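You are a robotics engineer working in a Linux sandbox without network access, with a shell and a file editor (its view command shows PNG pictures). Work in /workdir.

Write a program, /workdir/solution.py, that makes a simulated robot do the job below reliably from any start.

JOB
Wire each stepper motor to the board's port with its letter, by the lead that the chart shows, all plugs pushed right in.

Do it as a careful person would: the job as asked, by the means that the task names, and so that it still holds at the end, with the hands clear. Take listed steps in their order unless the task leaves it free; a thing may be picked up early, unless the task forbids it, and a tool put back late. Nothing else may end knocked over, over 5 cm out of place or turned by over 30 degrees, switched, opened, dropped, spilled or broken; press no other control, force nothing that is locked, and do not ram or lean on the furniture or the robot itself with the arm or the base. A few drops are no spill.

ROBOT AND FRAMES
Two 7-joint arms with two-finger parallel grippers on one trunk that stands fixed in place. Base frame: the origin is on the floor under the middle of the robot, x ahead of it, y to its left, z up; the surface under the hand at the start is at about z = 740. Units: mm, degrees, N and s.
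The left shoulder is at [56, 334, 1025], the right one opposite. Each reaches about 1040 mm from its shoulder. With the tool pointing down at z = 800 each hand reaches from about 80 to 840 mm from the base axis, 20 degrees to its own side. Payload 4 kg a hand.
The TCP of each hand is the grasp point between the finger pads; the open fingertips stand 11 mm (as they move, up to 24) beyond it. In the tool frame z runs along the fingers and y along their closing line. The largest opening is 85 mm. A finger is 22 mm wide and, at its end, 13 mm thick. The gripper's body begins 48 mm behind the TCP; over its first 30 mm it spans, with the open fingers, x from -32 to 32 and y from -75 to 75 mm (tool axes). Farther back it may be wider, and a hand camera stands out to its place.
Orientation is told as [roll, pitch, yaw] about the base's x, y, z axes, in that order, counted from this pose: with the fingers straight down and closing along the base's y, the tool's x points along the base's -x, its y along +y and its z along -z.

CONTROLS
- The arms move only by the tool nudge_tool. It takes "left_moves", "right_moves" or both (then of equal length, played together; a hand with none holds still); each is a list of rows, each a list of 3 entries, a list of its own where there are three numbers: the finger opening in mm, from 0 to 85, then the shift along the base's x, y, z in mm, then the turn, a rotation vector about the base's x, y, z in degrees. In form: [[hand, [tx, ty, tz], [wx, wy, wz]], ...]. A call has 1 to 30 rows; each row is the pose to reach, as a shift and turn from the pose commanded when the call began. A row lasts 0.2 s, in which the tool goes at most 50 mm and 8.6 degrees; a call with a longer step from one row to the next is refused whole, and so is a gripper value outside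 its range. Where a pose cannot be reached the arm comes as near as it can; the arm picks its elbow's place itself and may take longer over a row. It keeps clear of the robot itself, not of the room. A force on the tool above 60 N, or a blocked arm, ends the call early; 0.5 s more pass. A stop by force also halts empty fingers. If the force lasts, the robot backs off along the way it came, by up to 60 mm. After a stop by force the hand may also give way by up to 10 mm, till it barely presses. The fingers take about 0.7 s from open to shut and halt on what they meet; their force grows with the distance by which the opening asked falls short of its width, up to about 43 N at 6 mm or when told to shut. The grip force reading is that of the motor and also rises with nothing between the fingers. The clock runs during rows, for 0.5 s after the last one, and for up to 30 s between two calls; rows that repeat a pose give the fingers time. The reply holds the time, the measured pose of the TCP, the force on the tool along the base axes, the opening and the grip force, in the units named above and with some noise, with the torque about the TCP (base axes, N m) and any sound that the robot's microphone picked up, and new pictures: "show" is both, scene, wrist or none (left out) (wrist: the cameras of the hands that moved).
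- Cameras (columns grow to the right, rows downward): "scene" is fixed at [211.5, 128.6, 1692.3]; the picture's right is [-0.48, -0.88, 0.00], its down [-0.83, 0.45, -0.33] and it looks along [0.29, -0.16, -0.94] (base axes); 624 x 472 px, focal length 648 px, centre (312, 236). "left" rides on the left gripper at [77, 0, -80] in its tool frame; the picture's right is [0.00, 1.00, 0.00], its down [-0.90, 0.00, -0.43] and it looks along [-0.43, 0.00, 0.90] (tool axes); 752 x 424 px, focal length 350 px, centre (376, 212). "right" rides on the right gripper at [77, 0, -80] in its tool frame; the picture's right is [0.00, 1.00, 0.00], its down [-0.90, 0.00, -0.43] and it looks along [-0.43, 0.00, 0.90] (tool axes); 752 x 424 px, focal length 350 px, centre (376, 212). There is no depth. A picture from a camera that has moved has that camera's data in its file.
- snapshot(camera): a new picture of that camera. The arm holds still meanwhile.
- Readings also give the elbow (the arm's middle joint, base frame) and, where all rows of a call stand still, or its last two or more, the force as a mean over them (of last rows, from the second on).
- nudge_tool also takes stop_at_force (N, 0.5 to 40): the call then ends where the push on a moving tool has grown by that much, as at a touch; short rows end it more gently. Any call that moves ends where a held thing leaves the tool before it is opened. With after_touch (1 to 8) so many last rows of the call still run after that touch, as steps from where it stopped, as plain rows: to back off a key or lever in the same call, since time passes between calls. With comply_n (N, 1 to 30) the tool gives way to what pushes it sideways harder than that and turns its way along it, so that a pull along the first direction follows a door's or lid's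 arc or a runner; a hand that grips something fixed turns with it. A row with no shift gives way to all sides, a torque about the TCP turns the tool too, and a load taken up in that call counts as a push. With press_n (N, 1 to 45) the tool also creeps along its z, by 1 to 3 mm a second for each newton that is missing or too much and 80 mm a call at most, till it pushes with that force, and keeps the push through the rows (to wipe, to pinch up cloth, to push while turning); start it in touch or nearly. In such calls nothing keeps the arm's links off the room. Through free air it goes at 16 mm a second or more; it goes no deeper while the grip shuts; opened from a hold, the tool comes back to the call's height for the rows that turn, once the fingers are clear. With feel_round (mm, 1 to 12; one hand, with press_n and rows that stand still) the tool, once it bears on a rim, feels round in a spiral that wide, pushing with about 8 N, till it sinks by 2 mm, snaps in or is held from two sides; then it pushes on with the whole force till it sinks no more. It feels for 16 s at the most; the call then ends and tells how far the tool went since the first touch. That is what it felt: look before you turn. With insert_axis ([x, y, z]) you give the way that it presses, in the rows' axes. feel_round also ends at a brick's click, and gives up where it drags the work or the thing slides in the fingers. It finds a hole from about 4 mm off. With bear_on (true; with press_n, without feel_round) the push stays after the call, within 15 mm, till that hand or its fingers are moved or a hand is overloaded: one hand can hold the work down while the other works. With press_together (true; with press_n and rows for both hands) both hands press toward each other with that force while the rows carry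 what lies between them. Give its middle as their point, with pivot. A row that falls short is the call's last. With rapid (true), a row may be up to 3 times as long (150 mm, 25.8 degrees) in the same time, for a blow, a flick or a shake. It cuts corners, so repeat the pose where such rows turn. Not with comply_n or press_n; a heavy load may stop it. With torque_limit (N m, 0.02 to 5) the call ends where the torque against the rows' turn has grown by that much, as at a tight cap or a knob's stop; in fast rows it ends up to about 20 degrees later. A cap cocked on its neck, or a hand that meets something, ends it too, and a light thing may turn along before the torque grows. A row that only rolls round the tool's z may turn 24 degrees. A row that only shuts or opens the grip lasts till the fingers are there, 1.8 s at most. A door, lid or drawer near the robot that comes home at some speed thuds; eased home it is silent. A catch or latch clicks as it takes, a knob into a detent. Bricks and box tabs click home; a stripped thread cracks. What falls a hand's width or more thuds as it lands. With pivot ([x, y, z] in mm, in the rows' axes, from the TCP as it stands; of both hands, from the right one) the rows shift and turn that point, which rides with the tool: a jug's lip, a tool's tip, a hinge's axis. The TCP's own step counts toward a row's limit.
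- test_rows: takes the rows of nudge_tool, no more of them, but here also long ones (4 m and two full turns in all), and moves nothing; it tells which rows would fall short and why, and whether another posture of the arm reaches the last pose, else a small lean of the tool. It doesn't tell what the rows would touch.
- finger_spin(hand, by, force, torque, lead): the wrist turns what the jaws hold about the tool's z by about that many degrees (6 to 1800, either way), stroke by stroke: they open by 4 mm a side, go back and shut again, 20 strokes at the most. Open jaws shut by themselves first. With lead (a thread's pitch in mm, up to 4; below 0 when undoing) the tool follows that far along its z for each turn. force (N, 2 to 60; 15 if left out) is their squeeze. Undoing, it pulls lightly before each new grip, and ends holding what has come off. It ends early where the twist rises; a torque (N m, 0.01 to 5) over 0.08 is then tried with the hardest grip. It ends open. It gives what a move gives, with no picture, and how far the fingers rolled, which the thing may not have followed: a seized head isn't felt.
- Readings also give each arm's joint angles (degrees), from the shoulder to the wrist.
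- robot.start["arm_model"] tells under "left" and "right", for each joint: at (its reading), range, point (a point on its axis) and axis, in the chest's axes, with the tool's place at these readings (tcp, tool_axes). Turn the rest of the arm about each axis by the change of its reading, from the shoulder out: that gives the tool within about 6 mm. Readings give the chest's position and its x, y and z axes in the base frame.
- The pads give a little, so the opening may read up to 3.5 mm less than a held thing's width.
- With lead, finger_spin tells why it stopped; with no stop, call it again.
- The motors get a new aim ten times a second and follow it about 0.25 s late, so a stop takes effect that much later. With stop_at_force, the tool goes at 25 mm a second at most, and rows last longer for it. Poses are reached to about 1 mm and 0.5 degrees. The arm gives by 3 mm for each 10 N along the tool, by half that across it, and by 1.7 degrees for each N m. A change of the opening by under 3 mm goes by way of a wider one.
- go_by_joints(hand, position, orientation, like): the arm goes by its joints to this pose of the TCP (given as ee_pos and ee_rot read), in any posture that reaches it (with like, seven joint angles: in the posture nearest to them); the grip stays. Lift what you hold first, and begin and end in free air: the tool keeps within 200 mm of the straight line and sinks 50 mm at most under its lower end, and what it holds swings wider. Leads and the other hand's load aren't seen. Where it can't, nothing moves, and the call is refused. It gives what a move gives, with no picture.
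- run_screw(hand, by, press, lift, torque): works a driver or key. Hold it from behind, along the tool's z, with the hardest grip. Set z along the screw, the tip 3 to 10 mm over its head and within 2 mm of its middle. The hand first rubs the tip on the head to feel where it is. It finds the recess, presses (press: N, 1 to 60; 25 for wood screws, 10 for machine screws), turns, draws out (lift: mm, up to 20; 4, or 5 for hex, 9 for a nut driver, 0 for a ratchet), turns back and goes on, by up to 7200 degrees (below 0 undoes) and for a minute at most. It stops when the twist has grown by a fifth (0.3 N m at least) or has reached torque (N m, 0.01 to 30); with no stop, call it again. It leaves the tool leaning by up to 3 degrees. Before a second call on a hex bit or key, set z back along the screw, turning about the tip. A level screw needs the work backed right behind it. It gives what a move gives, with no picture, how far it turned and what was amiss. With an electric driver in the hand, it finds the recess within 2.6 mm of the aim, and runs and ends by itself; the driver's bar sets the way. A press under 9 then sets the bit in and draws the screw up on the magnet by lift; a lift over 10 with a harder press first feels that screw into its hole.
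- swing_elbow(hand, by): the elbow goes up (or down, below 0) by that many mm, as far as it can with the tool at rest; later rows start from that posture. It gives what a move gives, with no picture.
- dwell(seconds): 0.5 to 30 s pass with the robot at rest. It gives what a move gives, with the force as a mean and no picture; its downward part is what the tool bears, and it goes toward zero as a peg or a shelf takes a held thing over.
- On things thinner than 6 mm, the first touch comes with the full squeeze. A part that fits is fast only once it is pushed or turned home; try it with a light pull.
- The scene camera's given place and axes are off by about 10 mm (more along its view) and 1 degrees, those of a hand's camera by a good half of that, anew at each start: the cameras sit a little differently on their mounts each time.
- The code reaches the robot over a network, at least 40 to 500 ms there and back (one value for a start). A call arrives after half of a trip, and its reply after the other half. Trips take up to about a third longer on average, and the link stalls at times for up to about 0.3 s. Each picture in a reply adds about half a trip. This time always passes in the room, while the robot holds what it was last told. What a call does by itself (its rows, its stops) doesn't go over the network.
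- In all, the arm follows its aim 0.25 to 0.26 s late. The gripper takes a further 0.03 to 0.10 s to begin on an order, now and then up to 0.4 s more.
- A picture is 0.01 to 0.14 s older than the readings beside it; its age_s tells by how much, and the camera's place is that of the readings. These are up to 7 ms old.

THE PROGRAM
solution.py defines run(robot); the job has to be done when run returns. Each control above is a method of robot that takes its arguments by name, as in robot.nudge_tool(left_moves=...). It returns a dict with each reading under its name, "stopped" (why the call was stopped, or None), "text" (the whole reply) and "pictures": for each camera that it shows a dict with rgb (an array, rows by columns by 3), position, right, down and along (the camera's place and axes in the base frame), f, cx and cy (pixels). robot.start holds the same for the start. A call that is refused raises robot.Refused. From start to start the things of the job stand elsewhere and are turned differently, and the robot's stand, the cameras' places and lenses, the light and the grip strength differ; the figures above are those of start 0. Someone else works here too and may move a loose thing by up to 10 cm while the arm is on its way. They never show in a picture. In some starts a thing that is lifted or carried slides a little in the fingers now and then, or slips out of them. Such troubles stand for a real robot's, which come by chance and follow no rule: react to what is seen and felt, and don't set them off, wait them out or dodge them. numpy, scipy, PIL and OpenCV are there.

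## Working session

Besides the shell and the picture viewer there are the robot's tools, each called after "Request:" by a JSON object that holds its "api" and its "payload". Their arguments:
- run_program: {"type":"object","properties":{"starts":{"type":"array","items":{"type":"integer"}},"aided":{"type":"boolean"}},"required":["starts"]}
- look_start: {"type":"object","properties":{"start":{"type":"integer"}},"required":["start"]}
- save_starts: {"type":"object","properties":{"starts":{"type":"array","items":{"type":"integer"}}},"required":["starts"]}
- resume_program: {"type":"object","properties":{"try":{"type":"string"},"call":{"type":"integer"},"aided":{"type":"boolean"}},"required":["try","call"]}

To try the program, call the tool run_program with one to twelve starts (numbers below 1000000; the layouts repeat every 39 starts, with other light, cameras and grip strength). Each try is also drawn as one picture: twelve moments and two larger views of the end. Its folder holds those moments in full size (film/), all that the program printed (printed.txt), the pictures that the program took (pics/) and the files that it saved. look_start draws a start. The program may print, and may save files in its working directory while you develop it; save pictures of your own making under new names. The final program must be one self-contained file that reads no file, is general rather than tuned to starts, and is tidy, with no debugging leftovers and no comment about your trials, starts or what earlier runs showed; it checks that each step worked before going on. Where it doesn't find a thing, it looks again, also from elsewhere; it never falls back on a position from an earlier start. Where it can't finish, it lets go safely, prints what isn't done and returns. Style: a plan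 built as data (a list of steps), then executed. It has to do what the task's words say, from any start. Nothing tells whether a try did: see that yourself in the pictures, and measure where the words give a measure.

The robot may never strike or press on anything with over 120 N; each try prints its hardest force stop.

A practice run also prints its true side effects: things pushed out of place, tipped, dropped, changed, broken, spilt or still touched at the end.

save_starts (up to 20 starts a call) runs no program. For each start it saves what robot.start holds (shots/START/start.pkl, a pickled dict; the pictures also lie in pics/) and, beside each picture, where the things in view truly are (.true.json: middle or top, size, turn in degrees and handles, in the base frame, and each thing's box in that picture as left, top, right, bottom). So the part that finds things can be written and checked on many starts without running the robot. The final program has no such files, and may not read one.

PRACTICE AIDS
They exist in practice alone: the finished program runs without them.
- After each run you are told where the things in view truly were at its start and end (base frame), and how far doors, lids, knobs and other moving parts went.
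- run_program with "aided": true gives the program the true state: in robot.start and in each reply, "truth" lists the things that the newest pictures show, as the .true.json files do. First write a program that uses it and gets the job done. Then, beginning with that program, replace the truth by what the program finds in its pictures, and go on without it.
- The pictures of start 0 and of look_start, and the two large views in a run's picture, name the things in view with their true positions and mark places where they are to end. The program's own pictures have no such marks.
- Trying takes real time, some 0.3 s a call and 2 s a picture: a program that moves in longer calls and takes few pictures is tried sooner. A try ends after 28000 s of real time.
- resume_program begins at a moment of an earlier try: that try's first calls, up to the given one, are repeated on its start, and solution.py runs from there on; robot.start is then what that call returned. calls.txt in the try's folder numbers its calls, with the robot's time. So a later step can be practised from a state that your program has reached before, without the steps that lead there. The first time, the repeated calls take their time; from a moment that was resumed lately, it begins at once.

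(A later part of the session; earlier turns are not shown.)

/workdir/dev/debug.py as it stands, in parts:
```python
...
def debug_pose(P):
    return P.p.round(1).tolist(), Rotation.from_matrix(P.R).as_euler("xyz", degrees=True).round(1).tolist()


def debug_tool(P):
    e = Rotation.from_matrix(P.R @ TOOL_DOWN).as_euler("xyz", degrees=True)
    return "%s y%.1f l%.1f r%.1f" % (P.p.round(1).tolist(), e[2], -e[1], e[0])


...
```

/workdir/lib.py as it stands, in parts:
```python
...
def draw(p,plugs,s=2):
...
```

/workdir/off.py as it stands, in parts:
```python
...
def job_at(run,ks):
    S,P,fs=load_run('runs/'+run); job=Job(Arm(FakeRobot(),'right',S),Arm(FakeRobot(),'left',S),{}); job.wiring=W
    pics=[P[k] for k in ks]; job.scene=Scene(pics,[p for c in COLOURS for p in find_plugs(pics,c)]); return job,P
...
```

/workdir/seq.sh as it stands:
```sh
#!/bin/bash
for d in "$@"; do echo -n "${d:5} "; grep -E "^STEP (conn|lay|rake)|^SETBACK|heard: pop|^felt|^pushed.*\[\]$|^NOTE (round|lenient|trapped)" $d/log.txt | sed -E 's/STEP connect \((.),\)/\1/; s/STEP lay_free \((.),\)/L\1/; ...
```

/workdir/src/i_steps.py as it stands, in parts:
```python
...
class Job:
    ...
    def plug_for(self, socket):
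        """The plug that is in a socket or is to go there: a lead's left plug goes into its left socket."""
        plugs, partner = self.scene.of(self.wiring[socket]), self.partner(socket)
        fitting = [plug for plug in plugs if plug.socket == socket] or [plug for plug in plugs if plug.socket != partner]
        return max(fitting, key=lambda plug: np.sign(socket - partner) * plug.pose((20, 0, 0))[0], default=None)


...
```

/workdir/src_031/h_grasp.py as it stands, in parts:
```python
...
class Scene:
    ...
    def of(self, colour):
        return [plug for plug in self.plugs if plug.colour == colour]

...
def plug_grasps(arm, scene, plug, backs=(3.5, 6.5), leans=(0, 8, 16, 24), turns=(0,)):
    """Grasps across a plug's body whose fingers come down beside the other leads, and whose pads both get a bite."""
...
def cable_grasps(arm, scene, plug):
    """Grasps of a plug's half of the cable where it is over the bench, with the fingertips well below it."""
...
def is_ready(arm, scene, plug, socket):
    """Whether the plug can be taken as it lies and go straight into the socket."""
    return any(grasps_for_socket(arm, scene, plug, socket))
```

Request:
{"api": "run_program", "payload": {"starts": [264,265,267,268,271,272,275,276,279,282,285,291]}}

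```text
start 264: the program ran to its end; ended at 353 s after 158 calls; force stops 0; side effects: none; picture: runs/031_start264/film.png
truly, at the start (base frame, mm): green motor lead middle [491.0, -95.0, 743.0]; green plug middle [367.0, 39.0, 746.0], turned 43.0 degrees; green plug middle [614.0, -230.0, 746.0], turned -138.0 degrees; red motor lead middle [509.0, -32.0, 743.0]; red plug middle [372.0, 89.0, 746.0], turned 49.0 degrees; red plug middle [646.0, -152.0, 746.0], turned -131.0 degrees; yellow motor lead middle [447.0, 78.0, 743.0]; yellow plug middle [318.0, 207.0, 746.0], turned 45.0 degrees; yellow plug middle [575.0, -52.0, 746.0], turned -135.0 degrees; blue motor lead middle [560.0, 49.0, 743.0]; blue plug middle [423.0, 170.0, 746.0], turned 48.0 degrees; blue plug middle [697.0, -72.0, 746.0], turned -132.0 degrees; wiring chart middle [763.0, 252.0, 873.0], turned -49.0 degrees
truly, at the end (base frame, mm): green motor lead middle [574.0, -9.0, 768.0]; green plug middle [553.0, 126.0, 780.0], turned -45.0 degrees; green plug middle [704.0, -24.0, 780.0], turned -45.0 degrees; red motor lead middle [432.0, 115.0, 762.0]; red plug middle [477.0, 202.0, 780.0], turned -45.0 degrees; red plug middle [528.0, 152.0, 780.0], turned -45.0 degrees; yellow motor lead middle [567.0, -22.0, 762.0]; yellow plug middle [604.0, 75.0, 780.0], turned -45.0 degrees; yellow plug middle [654.0, 25.0, 780.0], turned -45.0 degrees; blue motor lead middle [445.0, 121.0, 763.0]; blue plug middle [428.0, 251.0, 780.0], turned -45.0 degrees; blue plug middle [579.0, 101.0, 780.0], turned -45.0 degrees; wiring chart middle [763.0, 252.0, 873.0], turned -49.0 degrees
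truly, parts that move: little finger link turns from 0 (shut) to 95 (open) degrees: 85 at the start, 85 to 85 on the way, 85 at the end; little finger tip turns from 0 (shut) to 95 (open) degrees: 85 at the start, 85 to 85 on the way, 85 at the end
All eight plugs are right in.

start 265: the program ran to its end; ended at 465 s after 189 calls; force stops 0; side effects: none; picture: runs/031_start265/film.png
truly, at the start (base frame, mm): green motor lead middle [480.0, 16.0, 744.0]; green plug middle [376.0, 165.0, 746.0], turned 34.0 degrees; green plug middle [598.0, -121.0, 746.0], turned -132.0 degrees; red motor lead middle [417.0, 78.0, 743.0]; red plug middle [569.0, -22.0, 746.0], turned -127.0 degrees; yellow motor lead middle [510.0, 91.0, 743.0]; yellow plug middle [367.0, 205.0, 746.0], turned 51.0 degrees; yellow plug middle [651.0, -24.0, 746.0], turned -129.0 degrees; blue motor lead middle [575.0, 103.0, 743.0]; blue plug middle [447.0, 234.0, 746.0], turned 45.0 degrees; blue plug middle [703.0, -27.0, 746.0], turned -135.0 degrees; printed robot hand middle [854.0, -166.0, 818.0], turned -45.0 degrees; wiring chart middle [800.0, 279.0, 873.0], turned -44.0 degrees
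truly, at the end (base frame, mm): green motor lead middle [609.0, 27.0, 766.0]; green plug middle [589.0, 161.0, 780.0], turned -45.0 degrees; green plug middle [739.0, 11.0, 780.0], turned -45.0 degrees; red motor lead middle [467.0, 150.0, 762.0]; red plug middle [513.0, 237.0, 780.0], turned -45.0 degrees; red plug middle [563.0, 187.0, 780.0], turned -45.0 degrees; yellow motor lead middle [602.0, 14.0, 763.0]; yellow plug middle [640.0, 111.0, 780.0], turned -45.0 degrees; yellow plug middle [690.0, 61.0, 780.0], turned -45.0 degrees; blue motor lead middle [480.0, 157.0, 762.0]; blue plug middle [463.0, 287.0, 780.0], turned -45.0 degrees; blue plug middle [614.0, 136.0, 780.0], turned -45.0 degrees; wiring chart middle [800.0, 279.0, 873.0], turned -44.0 degrees
truly, parts that move: little finger link turns from 0 (shut) to 95 (open) degrees: 85 at the start, 85 to 85 on the way, 85 at the end; little finger tip turns from 0 (shut) to 95 (open) degrees: 85 at the start, 85 to 85 on the way, 85 at the end
All eight plugs are right in.

start 267: the program ran to its end; ended at 365 s after 159 calls; force stops 0; side effects: none; picture: runs/031_start267/film.png
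truly, at the start (base frame, mm): green motor lead middle [438.0, -135.0, 743.0]; green plug middle [311.0, -4.0, 746.0], turned 44.0 degrees; green plug middle [564.0, -267.0, 746.0], turned -136.0 degrees; red motor lead middle [482.0, -41.0, 744.0]; red plug middle [379.0, 108.0, 746.0], turned 33.0 degrees; red plug middle [597.0, -183.0, 746.0], turned -139.0 degrees; yellow motor lead middle [476.0, -24.0, 743.0]; yellow plug middle [322.0, 72.0, 746.0], turned 58.0 degrees; yellow plug middle [627.0, -128.0, 746.0], turned -125.0 degrees; blue motor lead middle [550.0, -5.0, 743.0]; blue plug middle [420.0, 123.0, 746.0], turned 46.0 degrees; blue plug middle [681.0, -132.0, 746.0], turned -134.0 degrees; wiring chart middle [775.0, 191.0, 873.0], turned -43.0 degrees
truly, at the end (base frame, mm): green motor lead middle [609.0, -115.0, 767.0]; green plug middle [589.0, 20.0, 780.0], turned -45.0 degrees; green plug middle [739.0, -131.0, 780.0], turned -45.0 degrees; red motor lead middle [467.0, 10.0, 761.0]; red plug middle [513.0, 96.0, 780.0], turned -45.0 degrees; red plug middle [563.0, 45.0, 780.0], turned -45.0 degrees; yellow motor lead middle [603.0, -128.0, 761.0]; yellow plug middle [640.0, -31.0, 780.0], turned -45.0 degrees; yellow plug middle [690.0, -81.0, 780.0], turned -45.0 degrees; blue motor lead middle [481.0, 15.0, 760.0]; blue plug middle [463.0, 145.0, 780.0], turned -45.0 degrees; blue plug middle [614.0, -5.0, 780.0], turned -45.0 degrees; wiring chart middle [775.0, 191.0, 873.0], turned -43.0 degrees
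All eight plugs are right in.

start 268: the program ran to its end; ended at 503 s after 218 calls; force stops 0; side effects: none; picture: runs/031_start268/film.png
truly, at the start (base frame, mm): green motor lead middle [539.0, -58.0, 743.0]; green plug middle [402.0, 62.0, 746.0], turned 49.0 degrees; green plug middle [676.0, -180.0, 746.0], turned -132.0 degrees; red motor lead middle [600.0, 40.0, 744.0]; red plug middle [431.0, 107.0, 747.0], turned 73.0 degrees; red plug middle [765.0, -39.0, 746.0], turned -118.0 degrees; yellow motor lead middle [511.0, 79.0, 743.0]; yellow plug middle [377.0, 200.0, 746.0], turned 53.0 degrees; yellow plug middle [644.0, -43.0, 746.0], turned -126.0 degrees; blue motor lead middle [583.0, 114.0, 744.0]; blue plug middle [469.0, 256.0, 746.0], turned 42.0 degrees; blue plug middle [671.0, -43.0, 747.0], turned -161.0 degrees; wiring chart middle [797.0, 289.0, 873.0], turned -43.0 degrees
truly, at the end (base frame, mm): green motor lead middle [609.0, 26.0, 768.0]; green plug middle [589.0, 161.0, 780.0], turned -45.0 degrees; green plug middle [739.0, 11.0, 780.0], turned -45.0 degrees; red motor lead middle [469.0, 147.0, 761.0]; red plug middle [513.0, 237.0, 780.0], turned -45.0 degrees; red plug middle [563.0, 187.0, 780.0], turned -45.0 degrees; yellow motor lead middle [600.0, 16.0, 761.0]; yellow plug middle [640.0, 111.0, 780.0], turned -45.0 degrees; yellow plug middle [690.0, 60.0, 780.0], turned -45.0 degrees; blue motor lead middle [480.0, 157.0, 762.0]; blue plug middle [463.0, 287.0, 780.0], turned -45.0 degrees; blue plug middle [614.0, 136.0, 780.0], turned -45.0 degrees; wiring chart middle [797.0, 289.0, 873.0], turned -43.0 degrees
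truly, parts that move: little finger link turns from 0 (shut) to 95 (open) degrees: 85 at the start, 85 to 85 on the way, 85 at the end; little finger tip turns from 0 (shut) to 95 (open) degrees: 85 at the start, 85 to 85 on the way, 85 at the end
All eight plugs are right in.

start 271: the program ran to its end; ended at 344 s after 151 calls; force stops 0; side effects: none; picture: runs/031_start271/film.png
truly, at the start (base frame, mm): green motor lead middle [417.0, -183.0, 743.0]; green plug middle [286.0, -56.0, 746.0], turned 46.0 degrees; green plug middle [547.0, -311.0, 746.0], turned -134.0 degrees; red motor lead middle [500.0, -230.0, 743.0]; red plug middle [393.0, -83.0, 746.0], turned 36.0 degrees; red plug middle [609.0, -377.0, 746.0], turned -144.0 degrees; yellow motor lead middle [486.0, -130.0, 743.0]; yellow plug middle [337.0, -25.0, 746.0], turned 55.0 degrees; yellow plug middle [634.0, -237.0, 746.0], turned -125.0 degrees; blue motor lead middle [602.0, -122.0, 743.0]; blue plug middle [458.0, -9.0, 746.0], turned 52.0 degrees; blue plug middle [746.0, -234.0, 746.0], turned -128.0 degrees; wiring chart middle [744.0, 133.0, 873.0], turned -48.0 degrees
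truly, at the end (base frame, mm): green motor lead middle [609.0, -186.0, 769.0]; green plug middle [589.0, -51.0, 780.0], turned -45.0 degrees; green plug middle [739.0, -201.0, 780.0], turned -45.0 degrees; red motor lead middle [467.0, -62.0, 762.0]; red plug middle [513.0, 25.0, 780.0], turned -45.0 degrees; red plug middle [563.0, -25.0, 780.0], turned -45.0 degrees; yellow motor lead middle [602.0, -199.0, 762.0]; yellow plug middle [640.0, -102.0, 780.0], turned -45.0 degrees; yellow plug middle [690.0, -152.0, 780.0], turned -45.0 degrees; blue motor lead middle [480.0, -56.0, 763.0]; blue plug middle [464.0, 74.0, 780.0], turned -45.0 degrees; blue plug middle [614.0, -76.0, 780.0], turned -45.0 degrees; wiring chart middle [744.0, 133.0, 873.0], turned -48.0 degrees
truly, parts that move: little finger link turns from 0 (shut) to 95 (open) degrees: 85 at the start, 85 to 85 on the way, 85 at the end; little finger tip turns from 0 (shut) to 95 (open) degrees: 85 at the start, 85 to 85 on the way, 85 at the end
All eight plugs are right in.

start 272: the program ran to its end; ended at 603 s after 267 calls; force stops 0; side effects: none; picture: runs/031_start272/film.png
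truly, at the start (base frame, mm): green motor lead middle [373.0, -64.0, 743.0]; green plug middle [239.0, 59.0, 746.0], turned 47.0 degrees; green plug middle [507.0, -188.0, 746.0], turned -133.0 degrees; red motor lead middle [451.0, 39.0, 744.0]; red plug middle [363.0, 198.0, 746.0], turned 30.0 degrees; red plug middle [526.0, -127.0, 747.0], turned -162.0 degrees; yellow motor lead middle [497.0, -36.0, 743.0]; yellow plug middle [360.0, 85.0, 746.0], turned 43.0 degrees; yellow plug middle [636.0, -154.0, 746.0], turned -137.0 degrees; blue motor lead middle [574.0, -38.0, 743.0]; blue plug middle [442.0, 88.0, 746.0], turned 46.0 degrees; blue plug middle [706.0, -164.0, 746.0], turned -134.0 degrees; wiring chart middle [731.0, 225.0, 873.0], turned -46.0 degrees
truly, at the end (base frame, mm): green motor lead middle [575.0, -79.0, 763.0]; green plug middle [554.0, 55.0, 780.0], turned -44.0 degrees; green plug middle [704.0, -95.0, 780.0], turned -45.0 degrees; red motor lead middle [434.0, 41.0, 761.0]; red plug middle [478.0, 131.0, 780.0], turned -45.0 degrees; red plug middle [528.0, 81.0, 780.0], turned -45.0 degrees; yellow motor lead middle [567.0, -93.0, 762.0]; yellow plug middle [604.0, 4.0, 780.0], turned -45.0 degrees; yellow plug middle [655.0, -46.0, 780.0], turned -45.0 degrees; blue motor lead middle [458.0, 68.0, 771.0]; blue plug middle [428.0, 181.0, 780.0], turned -45.0 degrees; blue plug middle [579.0, 30.0, 780.0], turned -45.0 degrees; wiring chart middle [731.0, 225.0, 873.0], turned -46.0 degrees
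truly, parts that move: little finger link turns from 0 (shut) to 95 (open) degrees: 85 at the start, 85 to 85 on the way, 85 at the end; little finger tip turns from 0 (shut) to 95 (open) degrees: 85 at the start, 85 to 85 on the way, 85 at the end
All eight plugs are right in.

start 275: the program ran to its end; ended at 411 s after 193 calls; force stops 0; side effects: none; picture: runs/031_start275/film.png
truly, at the start (base frame, mm): green motor lead middle [573.0, -55.0, 744.0]; green plug middle [448.0, 77.0, 747.0], turned 43.0 degrees; green plug middle [699.0, -187.0, 746.0], turned -135.0 degrees; red motor lead middle [431.0, 31.0, 743.0]; red plug middle [343.0, 190.0, 746.0], turned 33.0 degrees; red plug middle [487.0, -140.0, 746.0], turned -173.0 degrees; yellow motor lead middle [512.0, 3.0, 743.0]; yellow plug middle [400.0, 141.0, 746.0], turned 52.0 degrees; yellow plug middle [600.0, -155.0, 746.0], turned -148.0 degrees; blue motor lead middle [521.0, 94.0, 743.0]; blue plug middle [420.0, 246.0, 746.0], turned 34.0 degrees; blue plug middle [623.0, -58.0, 746.0], turned -146.0 degrees; printed robot hand middle [854.0, -237.0, 818.0], turned -45.0 degrees
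truly, at the end (base frame, mm): green motor lead middle [609.0, -44.0, 765.0]; green plug middle [589.0, 91.0, 780.0], turned -45.0 degrees; green plug middle [739.0, -60.0, 780.0], turned -45.0 degrees; red motor lead middle [467.0, 79.0, 762.0]; red plug middle [513.0, 166.0, 780.0], turned -45.0 degrees; red plug middle [563.0, 116.0, 780.0], turned -45.0 degrees; yellow motor lead middle [603.0, -58.0, 762.0]; yellow plug middle [640.0, 40.0, 780.0], turned -45.0 degrees; yellow plug middle [690.0, -10.0, 780.0], turned -45.0 degrees; blue motor lead middle [480.0, 86.0, 762.0]; blue plug middle [463.0, 216.0, 780.0], turned -45.0 degrees; blue plug middle [614.0, 65.0, 780.0], turned -45.0 degrees; wiring chart middle [776.0, 247.0, 873.0], turned -42.0 degrees
truly, parts that move: little finger link turns from 0 (shut) to 95 (open) degrees: 85 at the start, 85 to 85 on the way, 85 at the end; little finger tip turns from 0 (shut) to 95 (open) degrees: 85 at the start, 85 to 85 on the way, 85 at the end
All eight plugs are right in.

start 276: the program ran to its end; ended at 440 s after 213 calls; force stops 0; side effects: none; picture: runs/031_start276/film.png
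truly, at the start (base frame, mm): green motor lead middle [435.0, -45.0, 743.0]; green plug middle [303.0, 81.0, 746.0], turned 46.0 degrees; green plug middle [566.0, -172.0, 746.0], turned -134.0 degrees; red motor lead middle [432.0, 44.0, 744.0]; red plug middle [280.0, 143.0, 746.0], turned 53.0 degrees; red plug middle [600.0, -24.0, 747.0], turned -102.0 degrees; yellow motor lead middle [540.0, -37.0, 743.0]; yellow plug middle [444.0, 118.0, 746.0], turned 32.0 degrees; yellow plug middle [635.0, -193.0, 746.0], turned -148.0 degrees; blue motor lead middle [518.0, 24.0, 743.0]; blue plug middle [440.0, 189.0, 746.0], turned 26.0 degrees; blue plug middle [584.0, -146.0, 747.0], turned -164.0 degrees; wiring chart middle [753.0, 259.0, 873.0], turned -46.0 degrees
truly, at the end (base frame, mm): green motor lead middle [574.0, -8.0, 763.0]; green plug middle [553.0, 126.0, 780.0], turned -45.0 degrees; green plug middle [704.0, -25.0, 780.0], turned -45.0 degrees; red motor lead middle [432.0, 115.0, 761.0]; red plug middle [477.0, 202.0, 780.0], turned -45.0 degrees; red plug middle [528.0, 152.0, 780.0], turned -45.0 degrees; yellow motor lead middle [566.0, -21.0, 763.0]; yellow plug middle [604.0, 75.0, 780.0], turned -45.0 degrees; yellow plug middle [655.0, 25.0, 780.0], turned -45.0 degrees; blue motor lead middle [444.0, 120.0, 768.0]; blue plug middle [428.0, 251.0, 780.0], turned -45.0 degrees; blue plug middle [579.0, 101.0, 780.0], turned -45.0 degrees; wiring chart middle [753.0, 259.0, 873.0], turned -46.0 degrees
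connect (port E) failed: the plug has turned in the fingers
All eight plugs are right in.

start 279: the program ran to its end; ended at 713 s after 263 calls; force stops 0; side effects: none; picture: runs/031_start279/film.png
truly, at the start (base frame, mm): green motor lead middle [401.0, -76.0, 743.0]; green plug middle [282.0, 63.0, 746.0], turned 40.0 degrees; green plug middle [518.0, -215.0, 746.0], turned -140.0 degrees; red motor lead middle [478.0, 62.0, 743.0]; red plug middle [333.0, 173.0, 746.0], turned 53.0 degrees; red plug middle [624.0, -48.0, 746.0], turned -127.0 degrees; yellow motor lead middle [676.0, -71.0, 743.0]; yellow plug middle [542.0, 51.0, 746.0], turned 40.0 degrees; yellow plug middle [831.0, -165.0, 746.0], turned -114.0 degrees; blue motor lead middle [554.0, -54.0, 743.0]; blue plug middle [395.0, 37.0, 746.0], turned 61.0 degrees; blue plug middle [713.0, -143.0, 746.0], turned -120.0 degrees; wiring chart middle [755.0, 209.0, 873.0], turned -43.0 degrees
truly, at the end (base frame, mm): green motor lead middle [577.0, -77.0, 767.0]; green plug middle [553.0, 56.0, 780.0], turned -45.0 degrees; green plug middle [704.0, -95.0, 780.0], turned -45.0 degrees; red motor lead middle [431.0, 45.0, 762.0]; red plug middle [478.0, 131.0, 780.0], turned -45.0 degrees; red plug middle [528.0, 81.0, 780.0], turned -45.0 degrees; yellow motor lead middle [553.0, -71.0, 760.0]; yellow plug middle [604.0, 5.0, 780.0], turned -46.0 degrees; yellow plug middle [655.0, -46.0, 780.0], turned -45.0 degrees; blue motor lead middle [474.0, 45.0, 767.0]; blue plug middle [428.0, 181.0, 780.0], turned 135.0 degrees; blue plug middle [579.0, 30.0, 780.0], turned -45.0 degrees; wiring chart middle [755.0, 209.0, 873.0], turned -43.0 degrees
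truly, parts that move: little finger link turns from 0 (shut) to 95 (open) degrees: 85 at the start, 85 to 85 on the way, 85 at the end; little finger tip turns from 0 (shut) to 95 (open) degrees: 85 at the start, 85 to 85 on the way, 85 at the end
All eight plugs are right in.

start 282: the program ran to its end; ended at 399 s after 171 calls; force stops 0; side effects: none; picture: runs/031_start282/film.png
truly, at the start (base frame, mm): green motor lead middle [587.0, 32.0, 743.0]; green plug middle [427.0, 117.0, 751.0], turned 66.0 degrees; green plug middle [734.0, -76.0, 746.0], turned -132.0 degrees; red motor lead middle [480.0, 133.0, 744.0]; red plug middle [389.0, 290.0, 746.0], turned 27.0 degrees; red plug middle [579.0, -20.0, 746.0], turned -148.0 degrees; yellow motor lead middle [516.0, 24.0, 743.0]; yellow plug middle [401.0, 165.0, 746.0], turned 33.0 degrees; yellow plug middle [646.0, -104.0, 746.0], turned -131.0 degrees; blue motor lead middle [578.0, 108.0, 743.0]; blue plug middle [446.0, 232.0, 746.0], turned 43.0 degrees; blue plug middle [718.0, -9.0, 746.0], turned -130.0 degrees; wiring chart middle [781.0, 296.0, 873.0], turned -44.0 degrees
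truly, at the end (base frame, mm): green motor lead middle [609.0, 27.0, 765.0]; green plug middle [589.0, 162.0, 780.0], turned -45.0 degrees; green plug middle [739.0, 11.0, 780.0], turned -45.0 degrees; red motor lead middle [466.0, 151.0, 762.0]; red plug middle [513.0, 237.0, 780.0], turned -45.0 degrees; red plug middle [563.0, 187.0, 780.0], turned -45.0 degrees; yellow motor lead middle [602.0, 14.0, 762.0]; yellow plug middle [640.0, 110.0, 780.0], turned -45.0 degrees; yellow plug middle [690.0, 60.0, 780.0], turned -45.0 degrees; blue motor lead middle [480.0, 157.0, 762.0]; blue plug middle [463.0, 287.0, 780.0], turned -45.0 degrees; blue plug middle [614.0, 136.0, 780.0], turned -45.0 degrees; wiring chart middle [781.0, 296.0, 873.0], turned -44.0 degrees
truly, parts that move: little finger tip turns from 0 (shut) to 95 (open) degrees: 85 at the start, 85 to 85 on the way, 85 at the end
All eight plugs are right in.

start 285: the program ran to its end; ended at 493 s after 203 calls; force stops 0; side effects: none; picture: runs/031_start285/film.png
truly, at the start (base frame, mm): green motor lead middle [477.0, -11.0, 743.0]; green plug middle [342.0, 111.0, 746.0], turned 48.0 degrees; green plug middle [611.0, -135.0, 746.0], turned -132.0 degrees; red motor lead middle [482.0, 59.0, 743.0]; red plug middle [350.0, 184.0, 746.0], turned 47.0 degrees; red plug middle [616.0, -66.0, 746.0], turned -133.0 degrees; yellow motor lead middle [628.0, 55.0, 744.0]; yellow plug middle [535.0, 212.0, 747.0], turned 27.0 degrees; yellow plug middle [734.0, -93.0, 746.0], turned -142.0 degrees; blue motor lead middle [522.0, 162.0, 743.0]; blue plug middle [376.0, 269.0, 746.0], turned 49.0 degrees; blue plug middle [668.0, 55.0, 746.0], turned -133.0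 degrees; wiring chart middle [746.0, 324.0, 873.0], turned -46.0 degrees
truly, at the end (base frame, mm): green motor lead middle [609.0, 27.0, 766.0]; green plug middle [589.0, 162.0, 780.0], turned -45.0 degrees; green plug middle [739.0, 11.0, 780.0], turned -45.0 degrees; red motor lead middle [495.0, 133.0, 760.0]; red plug middle [513.0, 237.0, 780.0], turned -45.0 degrees; red plug middle [563.0, 187.0, 780.0], turned -45.0 degrees; yellow motor lead middle [582.0, 54.0, 760.0]; yellow plug middle [640.0, 111.0, 780.0], turned -45.0 degrees; yellow plug middle [690.0, 60.0, 780.0], turned -45.0 degrees; blue motor lead middle [543.0, 93.0, 769.0]; blue plug middle [535.0, 213.0, 747.0], turned -24.0 degrees; blue plug middle [614.0, 136.0, 780.0], turned -45.0 degrees; wiring chart middle [746.0, 324.0, 873.0], turned -46.0 degrees
truly, parts that move: little finger link turns from 0 (shut) to 95 (open) degrees: 85 at the start, 85 to 85 on the way, 85 at the end; little finger tip turns from 0 (shut) to 95 (open) degrees: 85 at the start, 85 to 85 on the way, 85 at the end
Not done: the blue plug in motor Z

start 291: the program ran to its end; ended at 381 s after 176 calls; force stops 0; side effects: none; picture: runs/031_start291/film.png
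truly, at the start (base frame, mm): green motor lead middle [526.0, -106.0, 746.0]; green plug middle [399.0, 24.0, 747.0], turned -135.0 degrees; green plug middle [655.0, -235.0, 746.0], turned 43.0 degrees; red motor lead middle [392.0, -1.0, 743.0]; red plug middle [280.0, 143.0, 746.0], turned 43.0 degrees; red plug middle [478.0, -160.0, 746.0], turned -157.0 degrees; yellow motor lead middle [549.0, -111.0, 747.0]; yellow plug middle [454.0, 46.0, 747.0], turned -45.0 degrees; yellow plug middle [651.0, -262.0, 748.0], turned -50.0 degrees; blue motor lead middle [478.0, -43.0, 745.0]; blue plug middle [391.0, 116.0, 746.0], turned 26.0 degrees; blue plug middle [593.0, -183.0, 751.0], turned -133.0 degrees; wiring chart middle [759.0, 212.0, 873.0], turned -46.0 degrees
truly, at the end (base frame, mm): green motor lead middle [569.0, -76.0, 771.0]; green plug middle [554.0, 55.0, 780.0], turned 135.0 degrees; green plug middle [704.0, -95.0, 780.0], turned 135.0 degrees; red motor lead middle [432.0, 44.0, 762.0]; red plug middle [478.0, 131.0, 780.0], turned -45.0 degrees; red plug middle [528.0, 81.0, 780.0], turned -45.0 degrees; yellow motor lead middle [561.0, -85.0, 766.0]; yellow plug middle [604.0, 4.0, 780.0], turned 135.0 degrees; yellow plug middle [655.0, -46.0, 780.0], turned 135.0 degrees; blue motor lead middle [445.0, 50.0, 764.0]; blue plug middle [428.0, 181.0, 780.0], turned -45.0 degrees; blue plug middle [579.0, 30.0, 780.0], turned -45.0 degrees; wiring chart middle [759.0, 212.0, 873.0], turned -46.0 degrees
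truly, parts that move: little finger link turns from 0 (shut) to 95 (open) degrees: 85 at the start, 85 to 85 on the way, 85 at the end; little finger tip turns from 0 (shut) to 95 (open) degrees: 85 at the start, 85 to 85 on the way, 85 at the end
All eight plugs are right in.
```

```bash
cd /workdir; ./seq.sh runs/031_*; grep -n -E "STEP|NOTE|SETBACK|order|seen blue|^move|^grasp" runs/031_start285/log.txt | grep -v "STEP survey" | grep -v review | cut -c1-200; cat t18.py
```

```text
031_start264 L2 0 4 5 o 6 7 3 1 2 o All eight plugs are right in.
031_start265 L2 0 4 L6 3 7 5 o 6 1 2 o All eight plugs are right in.
031_start267 1 2 L6 0 4 5 o 6 7 3 All eight plugs are right in.
031_start268 R0 L5 0 4 6 5 7 3 1 ~2 L2 POP L2 1 m 2 All eight plugs are right in.
031_start271 R4 0 4 5 6 7 3 1 2 All eight plugs are right in.
031_start272 L5 0 4 L1 L2 L1 L6 7 3 1 POP R4 L4 2 4 5 o 6 All eight plugs are right in.
031_start275 L3 L5 L2 0 4 7 m 3 6 5 1 2 All eight plugs are right in.
031_start276 L0 L5 1 2 3 7 5 o m ! 6 5 m 5 4 0 All eight plugs are right in.
031_start279 L6 L1 L4 R5 L4 L5 L1 6 L5 5 7 3 1 2 4 o 0 All eight plugs are right in.
031_start282 L3 L5 1 2 0 4 3 7 5 o 6 All eight plugs are right in.
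031_start285 R5 L4 L2 L1 6 5 1 2 7 3 L0 R0 4 Not done: the blue plug in motor Z
031_start291 5 L3 6 m 4 0 7 3 1 2 All eight plugs are right in.
1:STEP park_left_hand ()
3:STEP find_rig ()
4:NOTE rig 0.59
5:STEP measure_rig ()
13:STEP read_wiring ()
26:   seen blue ([113.3, -31.8, 7.1], [5.1, -0.0, 2.1]) 1.78 
27:   seen blue ([-244.9, -86.3, 6.7], [-4.2, -0.6, -176.3]) 1.76 
30:order 17.0 (1, 2, 5, 6, 4, 0, 3, 7) {0, 1, 2, 3, 4, 6, 7}
31:STEP rake_out (5,)
32:grasp yellow [-22.1, -18.6, 26.1] y90.0 l12.0 r0.0 0 52.0 1.2
49:   seen blue ([107.0, -37.0, 6.7], [4.7, -0.3, 28.2]) 1.78 
50:   seen blue ([-247.9, -86.6, 6.7], [-4.1, -1.6, 179.9]) 1.76 
53:order 15.9 (6, 5, 4, 0, 7, 3, 1, 2) {0, 1, 2, 3, 4, 5, 6, 7}
54:NOTE stage 4 6.6 2.0
55:STEP lay_free (4,)
56:move [220.7, -160.3, 27.8] y28.2 l10.0 r0.0 (np.float64(4.02), True)
57:grasp blue [100.7, -40.3, 26.8] y28.2 l10.0 r0.0 24 0.0 0.0
79:   seen blue ([-120.3, -97.2, 6.9], [-4.4, -0.6, 166.5]) 1.77 
80:   seen blue ([236.6, -157.9, 5.9], [2.0, -1.1, 12.0]) 1.77 
83:order 15.0 (6, 5, 4, 0, 7, 3, 1, 2) {0, 1, 2, 3, 4, 5, 6, 7}
84:NOTE stage 2 3.4 2.5
85:STEP lay_free (2,)
86:move [258.7, -214.4, 30.1] y1.6 l-0.0 r0.0 (np.float64(5.69), True)
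87:grasp red [158.7, -154.4, 29.1] y1.6 l-0.0 r0.0 24 0.0 1.08
108:   seen blue ([-116.8, -99.3, 6.8], [-3.8, -0.6, 162.9]) 1.78 
109:   seen blue ([238.9, -169.3, 6.7], [1.5, -1.1, 4.4]) 1.77 
112:order 14.5 (6, 5, 4, 0, 7, 3, 1, 2) {0, 1, 2, 3, 4, 6}
113:NOTE stage 1 4.6 2.0
114:STEP lay_free (1,)
115:move [-193.6, -154.5, 28.7] y-3.4 l22.0 r-0.0 (np.float64(7.8), True)
116:grasp red [-93.6, -134.5, 27.7] y-3.4 l22.0 r-0.0 20 0.0 4.04
137:   seen blue ([-126.9, -97.4, 6.2], [-4.7, -0.9, 165.6]) 1.78 
138:   seen blue ([220.0, -186.2, 6.1], [-2.0, -1.1, 12.3]) 1.77 
141:order 13.9 (6, 5, 4, 0, 1, 2, 3, 7) {0, 1, 2, 3, 5, 6}
142:STEP connect (6,)
143:grasp yellow [283.1, -90.0, 26.6] y21.4 l8.0 r0.0 24 0.0 0.17
170:   seen blue ([-127.1, -97.5, 6.1], [-4.0, -0.8, 167.7]) 1.78 
171:   seen blue ([219.6, -186.5, 6.6], [0.7, -1.0, 11.6]) 1.76 
175:order 8.4 (5, 4, 0, 1, 2, 3, 7) {0, 1, 2, 3, 5}
176:STEP connect (5,)
177:grasp yellow [-49.5, -106.8, 30.4] y138.1 l8.0 r9.0 24 0.0 3.97
204:   seen blue ([-126.1, -94.4, 6.2], [-3.8, -0.7, 167.0]) 1.78 
205:   seen blue ([218.8, -186.4, 6.8], [-1.0, -1.0, 11.3]) 1.75 
209:order 14.4 (1, 2, 4, 0, 3, 7) {0, 1, 2, 3}
210:order 14.4 (1, 2, 4, 0, 3, 7) {0, 1, 2, 3}
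211:STEP connect (1,)
212:grasp red [-182.4, -154.6, 26.6] y177.8 l8.0 r0.0 24 0.0 0.17
239:   seen blue ([-133.3, -90.6, 6.5], [-3.5, -0.4, 171.2]) 1.77 
240:   seen blue ([212.3, -185.6, 6.7], [0.5, -1.0, 7.4]) 1.76 
244:order 8.5 (2, 4, 0, 3, 7) {0, 2, 3}
245:STEP connect (2,)
246:grasp red [149.1, -209.8, 32.1] y-37.0 l-0.0 r9.0 24 0.0 6.73
274:   seen blue ([54.1, -202.3, 6.7], [3.3, 1.1, -40.6]) 1.78 
275:   seen blue ([-223.8, -9.2, 7.5], [-5.2, -0.3, -175.7]) 1.74 
279:order 11.5 (7, 3, 0, 4) {3, 4, 7}
280:order 11.5 (7, 3, 0, 4) {3, 4, 7}
281:STEP connect (7,)
282:grasp green [197.7, -204.5, 27.8] y2.1 l16.0 r0.0 24 0.0 0.55
310:   seen blue ([56.2, -200.6, 6.8], [2.0, 0.7, -42.8]) 1.78 
311:   seen blue ([-224.2, -9.1, 7.2], [-5.3, -0.5, -175.9]) 1.72 
315:order 6.5 (3, 0, 4) {3, 4}
316:STEP connect (3,)
317:grasp green [-59.0, -219.8, 26.6] y-165.9 l8.0 r0.0 24 0.0 0.17
344:   seen blue ([56.3, -200.8, 5.9], [3.1, 2.2, -42.3]) 1.78 
345:   seen blue ([-224.7, -8.6, 6.2], [-5.3, -0.7, -175.3]) 1.75 
349:order 13.5 (0, 4) {4}
350:order 13.5 (0, 4) {4}
351:STEP lay_free (0,)
352:move [211.0, -195.9, 27.8] y-42.3 l10.0 r0.0 (np.float64(12.91), False)
353:grasp blue [51.0, -195.9, 26.8] y-42.3 l10.0 r0.0 24 0.0 0.0
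374:   seen blue ([215.4, -200.5, 6.9], [1.5, -0.3, -17.9]) 1.77 
375:   seen blue ([-116.1, -50.8, 6.6], [-2.6, -1.0, 157.2]) 1.55 
378:order 15.1 (4, 0) {4}
379:STEP rake_out (0,)
380:grasp blue [-71.2, -55.0, 26.6] y90.0 l20.0 r0.0 0 28.0 1.0
397:   seen blue ([215.3, -201.3, 6.8], [1.5, -0.5, -15.2]) 1.77 
398:   seen blue ([-125.1, -81.6, 6.3], [-4.0, -0.7, 176.6]) 1.49 
401:order 14.5 (4, 0) {4}
402:STEP connect (4,)
403:grasp blue [209.3, -199.6, 26.6] y-15.2 l8.0 r0.0 24 0.0 0.17
430:   seen blue ([-93.0, -14.1, 8.4], [85.0, -1.5, 145.3]) 1.74 
431:   seen blue ([18.1, -11.1, 40.0], [-0.4, -1.0, 90.4]) 1.67 socket 4
435:order 9.8 (0,) set()
436:order 9.8 (0,) set()
438:STEP clear_hand ()
# top views of every survey of a run: t18.py RUN [from to]
from t9 import *
import re
def surveys(d):
    out=[];pic=-1;step='';L=open('runs/'+d+'/log.txt').read().split('\n');prev=''
    for l in L:
        m=re.search(r'PIC(\d+)',l)
        if m: pic=int(m.group(1))
        if l.startswith('STEP') and 'survey' not in l: step=l[5:9]+l[-3:-2]
        if l.startswith('STEP survey'): first=pic+1
        if l.startswith('   seen') and not prev.startswith('   seen'): out.append((first,step))
        prev=l
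    return out
if __name__=='__main__':
    ims=[];labs=[]
    for a in sys.argv[1:]:
        d,*ks=a.split(':'); S,P,fs=load_run('runs/'+d); V=surveys(d)
        for k,s in ([V[int(i)] for i in ks[0].split(',')] if ks else V):
            ims.append(top(P[k:k+3],2.0,8)); labs.append(f'{d[9:]} {k} {s}')
    mont(ims,'v/a.png',4,1.0,labels=labs)
```

```bash
cd /workdir; python3 t18.py 031_start285 && echo ok
```

```text
ok
```

View /workdir/v/a.png

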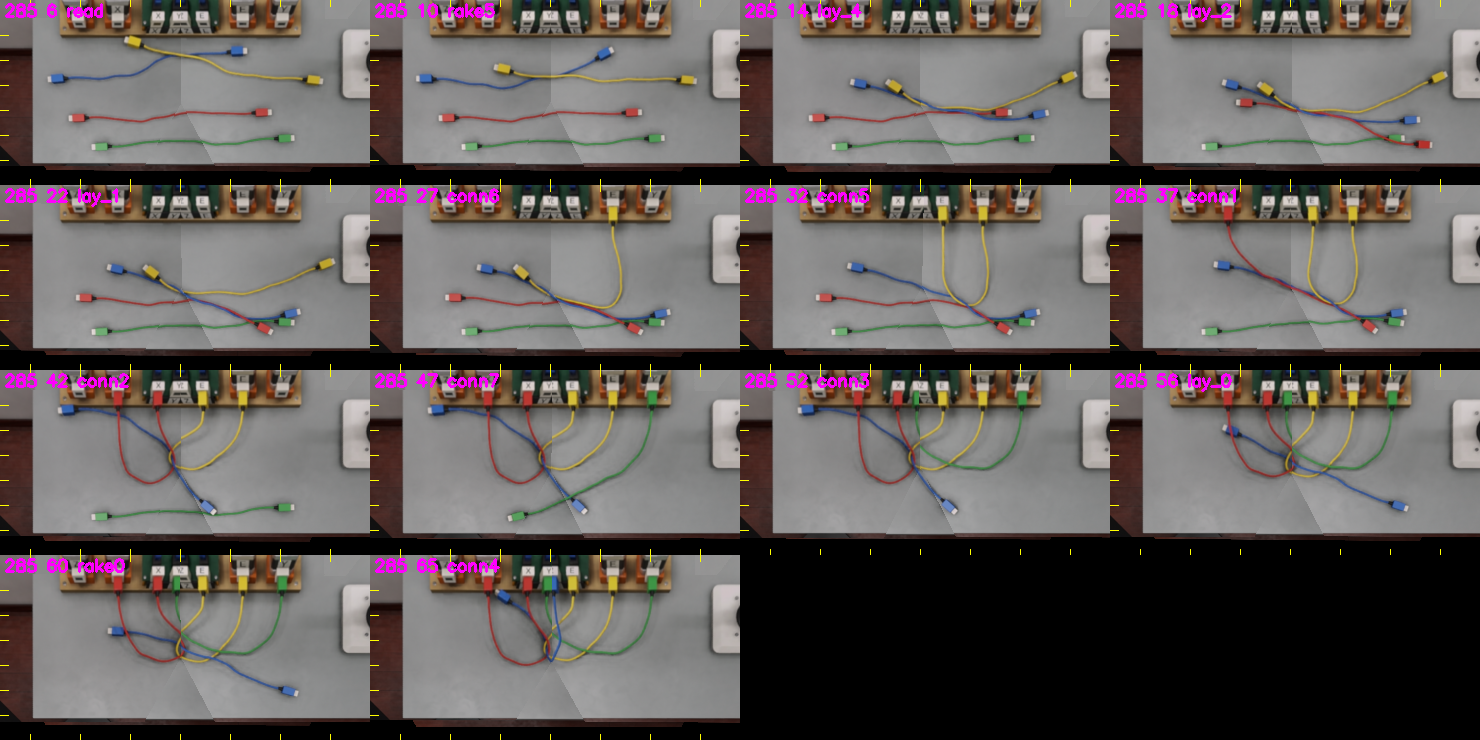

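```bash
cd /workdir; cat off.py lib.py; sed -n 244,275p runs/031_start285/log.txt | cut -c1-220; sed -n 392,402p runs/031_start285/log.txt | cut -c1-220
```

```text
# offline helpers: job_at(RUN, pics)
from lib import *
import lib
W=dict(enumerate("blue red red green blue yellow yellow green".split()))
class FakeRobot:
    start=start_data(0)
    class Refused(Exception): pass
def job_at(run,ks):
    S,P,fs=load_run('runs/'+run); job=Job(Arm(FakeRobot(),'right',S),Arm(FakeRobot(),'left',S),{}); job.wiring=W
    pics=[P[k] for k in ks]; job.scene=Scene(pics,[p for c in COLOURS for p in find_plugs(pics,c)]); return job,P
def say(job,plan):
    if not plan: return 'no plan'
    k=plan[0].arguments[0]; txt='%s%d %s'%(plan[0].action.__name__[:4],k,job.plug_for(k).pose.p[:2].round().astype(int))
    if len(plan[0].arguments)>1:
        g,w=plan[0].arguments[1][0]; txt+=' by %s%d %s->%s c%s'%('' if g.plug is job.plug_for(k) else 'far',g.along,g.spot[:2].round().astype(int),w[-1]((0,0,24))[:2].round().astype(int),getattr(g,'note',[''])[0])
    return txt
import glob,pickle,json,time
for f in sorted(glob.glob('/workdir/src/*.py')): exec(compile(open(f).read(),f,'exec'))
exec(open('/workdir/dev/debug.py').read()); trace=print
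def start_data(i): return pickle.load(open(f'/workdir/shots/{i}/start.pkl','rb'))
def truth(i):
    T={}
    for c in ['scene','left','right']:
        for t in json.load(open(f'/workdir/shots/{i}/pics/000_{c}.true.json'))['things']:
            T[(t['name'],tuple(t.get('centre',t.get('top',()))))]=t
    return list(T.values())
def load_data(path):
    c=json.load(open(path.replace('.png','.json'))); c['rgb']=cv2.imread(path)[:,:,::-1].copy(); return c
def load_pic(path,sight,opening=None,holding=False): return Picture(load_data(path),sight,opening,holding)
def bgr(p): return np.clip(p.rgb[:,:,::-1],0,255).astype(np.uint8).copy()
def eul(P): return Rotation.from_matrix(P.R).as_euler('xyz',degrees=True).round(1)
def draw(p,plugs,s=2):
    im=cv2.resize(bgr(p),None,fx=s,fy=s); im=(im*(0.6+0.4*cv2.resize(p.open_view,None,fx=s,fy=s))[...,None]).astype(np.uint8)
    I=lambda q:tuple(np.round((q+.5)*s-.5).astype(int).tolist())
    for pl in plugs:
        for q in expected_edges(p,PLUGS[pl.colour],pl.pose,1)[1]: cv2.circle(im,I(q),0,(255,0,255),-1)
        if pl.cable is not None:
            for q,w in zip(p.project(pl.cable),pl.cable): cv2.circle(im,I(q),1+int(w[2]/10),(255,255,255),1)
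    return im

def load_run(d):
    log=pickle.load(open(d+'/log.pkl','rb')); S=Sight(Pose(*log[-1]['rig']),np.array(log[-1]['mount']))
    fs=[f for f in sorted(glob.glob(d+'/pics/*right.png')) if not f.endswith('000_right.png')]
    return S,[load_pic(f,S,l['opening'] if l['opening']>5 else 15,l['opening']<=5) for f,l in zip(fs,log)],fs
order 8.5 (2, 4, 0, 3, 7) {0, 2, 3}
STEP connect (2,)
grasp red [149.1, -209.8, 32.1] y-37.0 l-0.0 r9.0 24 0.0 6.73
      t285.0 [145.5, -212.7, 72.5] y-36.9 l-0.1 r8.9 F [0.3, 0.3, -0.9] o 23.7 q [8, 46, -30, 91, -143, -44, -137] PIC40  
closer red 1.76 [2. 8.] [0.92 0.88 0.85 0.91] ([156.1, -210.7, 7.5], [1.6, 2.5, -36.0])
      t286.1 [145.4, -213.8, 62.1] y-36.9 l-0.2 r8.9 F [0.6, 1.0, -0.1] o 23.7 q [9, 47, -30, 92, -143, -42, -138]   
      t287.4 [146.2, -212.7, 49.1] y-37.4 l-0.1 r9.2 F [-0.5, 0.5, -0.8] o 23.7 q [10, 48, -28, 92, -142, -40, -139]   
      t288.8 [148.5, -210.9, 33.0] y-36.9 l0.5 r9.1 F [-1.3, 0.3, 0.1] o 23.7 q [10, 50, -27, 92, -141, -39, -139]   
      t289.9 [149.3, -210.6, 31.3] y-36.9 l-0.2 r8.8 F [-0.5, 0.8, -0.6] o 23.7 q [10, 50, -28, 92, -141, -39, -139]   
down [ 0.8 -0.6 -0.8]
      t291.4 [149.2, -210.5, 31.5] y-36.9 l-0.2 r8.8 F [-0.1, 0.1, -0.3] o 15.7 q [10, 50, -28, 92, -141, -39, -139]   
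      t296.8 [-54.0, -40.0, 65.3] y89.8 l-0.1 r0.1 F [0.3, 0.3, -0.4] o 15.7 q [34, 75, -55, 35, -128, -84, -17] PIC41  
in hand ([0.6, -0.0, 0.2], [-1.7, 1.8, -0.0]) [0.62] [-6.3 -0.  25.1]
      t297.9 [-54.3, -34.7, 64.1] y90.4 l1.9 r1.6 F [0.0, 0.7, -0.4] o 15.7 q [32, 74, -56, 38, -128, -81, -17]   
      t298.7 [-52.3, -29.3, 65.2] y89.8 l1.8 r2.0 F [-0.0, -0.3, -0.7] o 15.7 q [33, 75, -56, 34, -128, -82, -16]   
lined up ([-53.2, -22.2, 40.3], [0.3, 0.0, 89.8])
      t301.1 [-53.5, -17.7, 64.3] y90.0 l0.6 r1.5 F [1.2, -1.5, -2.8] o 15.2 q [37, 78, -55, 24, -128, -87, -11]  stopped in row 9 (right hand): the force on the tool changed by as much as was asked; the commanded  ['hea
pushed ([-54.2, -11.2, 39.3], [-0.2, 1.2, 90.0]) ['heard: snap']
      t302.6 [-53.5, -17.7, 64.3] y90.2 l0.6 r1.6 F [0.8, -12.8, -0.3] o 15.2 q [37, 78, -55, 23, -128, -88, -11]   
seated ([-54.2, -11.1, 39.3], [-0.1, 1.2, 90.2]) ['heard: snap']
      t304.3 [-53.5, -17.7, 64.4] y90.2 l0.6 r1.6 F [-0.1, -0.4, -0.3] o 23.6 q [37, 78, -56, 23, -128, -88, -11]   
      t305.6 [-52.3, -10.3, 117.1] y89.7 l1.6 r1.9 F [0.6, -0.4, -0.3] o 23.6 q [40, 76, -56, 14, -128, -94, -7]   
STEP survey ()
      t307.9 [-118.7, -132.3, 255.5] y90.2 l-2.8 r-0.3 F [-0.2, -0.6, 0.5] o 85.2 q [35, 56, -61, 43, -134, -100, -27] PIC42  
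      t309.9 [-1.1, -188.5, 232.0] y90.1 l7.8 r0.0 F [0.5, 0.0, 0.1] o 85.2 q [7, 46, -67, 79, -134, -75, -28] PIC43  
      t312.3 [130.6, -131.9, 255.1] y90.1 l-3.0 r-0.0 F [0.5, 0.2, 0.4] o 85.2 q [16, 59, -60, 34, -131, -103, 0] PIC44  
   seen red ([-124.8, -10.9, 40.1], [0.0, -0.7, 91.3]) 1.63 socket 1
   seen red ([-54.0, -11.0, 40.1], [-0.4, -1.2, 91.2]) 1.63 socket 2
   seen green ([207.0, -204.1, 7.4], [0.8, -1.2, 2.1]) 1.77 
   seen green ([-157.7, -222.0, 6.3], [-1.6, -0.4, -177.2]) 1.52 
   seen blue ([54.1, -202.3, 6.7], [3.3, 1.1, -40.6]) 1.78 
   seen blue ([-223.8, -9.2, 7.5], [-5.2, -0.3, -175.7]) 1.74 
      t446.7 [130.0, -131.9, 254.1] y90.1 l-3.3 r-0.0 F [0.9, -0.1, 0.4] o 85.0 q [16, 60, -60, 34, -130, -104, 0] PIC62  
   seen red ([-124.9, -11.2, 40.0], [0.6, -1.1, 91.1]) 1.66 socket 1
   seen red ([-54.0, -11.9, 40.0], [0.0, -1.1, 90.8]) 1.65 socket 2
   seen green ([-18.1, -11.3, 40.0], [-0.3, -1.0, 91.0]) 1.65 socket 3
   seen green ([195.3, -10.8, 40.0], [-0.0, -0.7, 90.8]) 1.61 socket 7
   seen blue ([215.3, -201.3, 6.8], [1.5, -0.5, -15.2]) 1.77 
   seen blue ([-125.1, -81.6, 6.3], [-4.0, -0.7, 176.6]) 1.49 
   seen yellow ([125.2, -11.1, 40.0], [-1.0, -1.3, 90.5]) 1.65 socket 6
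   seen yellow ([53.8, -11.1, 40.0], [-0.6, -1.3, 91.6]) 1.65 socket 5
order 14.5 (4, 0) {4}
STEP connect (4,)
```

```bash
cd /workdir; cat > t36.py <<'E'
from off import *
job,P=job_at('031_start285',[60,61,62])
pl=job.plug_for(0); print(debug_pose(pl.pose))
for L in (0,1,2):
    sc=replace(job.scene,leniency=L)
    gs=list(plug_grasps(job.arm,sc,pl)); print(L,len(gs),[(debug_tool(g.pose),np.round(g.entry),round(g.cost,1)) for g in gs[:3]], is_ready(job.arm,sc,pl,0))
    print(' cable',[(g.along,debug_tool(g.pose)) for g in list(cable_grasps(job.arm,sc,pl))[:4]])
print(job.plug_for(1).cable.round()); print(pl.cable.round())
ims=[draw(P[60],job.scene.plugs,1)]
job,P=job_at('031_start285',[65,66,67])
pl=job.plug_for(0)
for L in (0,1,2):
    sc=replace(job.scene,leniency=L)
    for h in sc.of('blue'): print(L,' cable',[(g.along,debug_tool(g.pose)) for g in list(cable_grasps(job.arm,sc,h))[:4]])
ims.append(draw(P[65],job.scene.plugs,1))
cv2.imwrite('v/a.png',np.hstack(ims))
E
python3 t36.py
```

```text
([-125.1, -81.6, 6.3], [-4.0, -0.7, 176.6])
0 3 [('[-121.6, -81.8, 29.1] y176.6 l-0.0 r0.0', array([-26.,   2.,   0.]), np.float64(5.2)), ('[-121.6, -81.8, 29.1] y176.6 l-0.0 r0.0', array([-16.,   1.,   0.]), np.float64(6.9)), ('[-118.6, -82.0, 29.1] y176.6 l-0.0 r0.0', array([-26.,   2.,   0.]), np.float64(7.0))] False
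 cable [(36.0, '[-68.6, -86.2, 24.3] y170.6 l-0.0 r0.0'), (36.0, '[-68.6, -86.2, 24.3] y-9.4 l-0.0 r0.0'), (28.0, '[-76.4, -85.1, 24.3] y173.6 l-0.0 r0.0'), (28.0, '[-76.4, -85.1, 24.3] y-6.4 l-0.0 r0.0')]
1 3 [('[-121.6, -81.8, 29.1] y176.6 l-0.0 r0.0', array([-26.,   2.,   0.]), np.float64(5.2)), ('[-121.6, -81.8, 29.1] y176.6 l-0.0 r0.0', array([-16.,   1.,   0.]), np.float64(6.9)), ('[-118.6, -82.0, 29.1] y176.6 l-0.0 r0.0', array([-26.,   2.,   0.]), np.float64(7.0))] False
 cable [(36.0, '[-68.6, -86.2, 24.3] y170.6 l-0.0 r0.0'), (36.0, '[-68.6, -86.2, 24.3] y-9.4 l-0.0 r0.0'), (28.0, '[-76.4, -85.1, 24.3] y173.6 l-0.0 r0.0'), (28.0, '[-76.4, -85.1, 24.3] y-6.4 l-0.0 r0.0')]
2 3 [('[-121.6, -81.8, 29.1] y176.6 l-0.0 r0.0', array([-26.,   2.,   0.]), np.float64(5.2)), ('[-121.6, -81.8, 29.1] y176.6 l-0.0 r0.0', array([-16.,   1.,   0.]), np.float64(6.9)), ('[-118.6, -82.0, 29.1] y176.6 l-0.0 r0.0', array([-26.,   2.,   0.]), np.float64(7.0))] False
 cable [(36.0, '[-68.6, -86.2, 24.3] y170.6 l-0.0 r0.0'), (36.0, '[-68.6, -86.2, 24.3] y-9.4 l-0.0 r0.0'), (28.0, '[-76.4, -85.1, 24.3] y173.6 l-0.0 r0.0'), (28.0, '[-76.4, -85.1, 24.3] y-6.4 l-0.0 r0.0')]
[[-125.  -32.   40.]
 [-123.  -40.   39.]
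 [-122.  -48.   38.]
 [-121.  -56.   37.]
 [-120.  -63.   36.]
 [-118.  -71.   33.]
 [-115.  -78.   31.]
 [-112.  -85.   29.]
 [-108.  -92.   26.]
 [-105.  -99.   24.]
 [-101. -105.   22.]
 [ -96. -111.   19.]
 [ -92. -117.   17.]
 [ -86. -123.   15.]
 [ -80. -127.   12.]
 [ -73. -130.   11.]
 [ -65. -133.   10.]
 [ -58. -135.    8.]
 [ -50. -138.    7.]
 [ -43. -140.    6.]
 [ -35. -140.    5.]
 [ -27. -140.    3.]]
[[-104.  -83.    6.]
 [ -96.  -83.    6.]
 [ -88.  -84.    6.]
 [ -80.  -85.    5.]
 [ -72.  -86.    3.]
 [ -65.  -87.    2.]
 [ -57.  -89.    2.]
 [ -50.  -92.    2.]
 [ -42.  -94.    2.]
 [ -34.  -96.    2.]
 [ -26.  -97.    3.]
 [ -19.  -99.    5.]
 [ -12. -102.    8.]
 [  -5. -106.   10.]
 [   1. -111.   12.]
 [   6. -117.   14.]
 [  13. -121.   15.]
 [  20. -125.   16.]
 [  27. -128.   17.]
 [  35. -131.   19.]
 [  42. -134.   20.]
 [  50. -136.   21.]]
0  cable []
0  cable []
1  cable []
1  cable []
2  cable []
2  cable []
```

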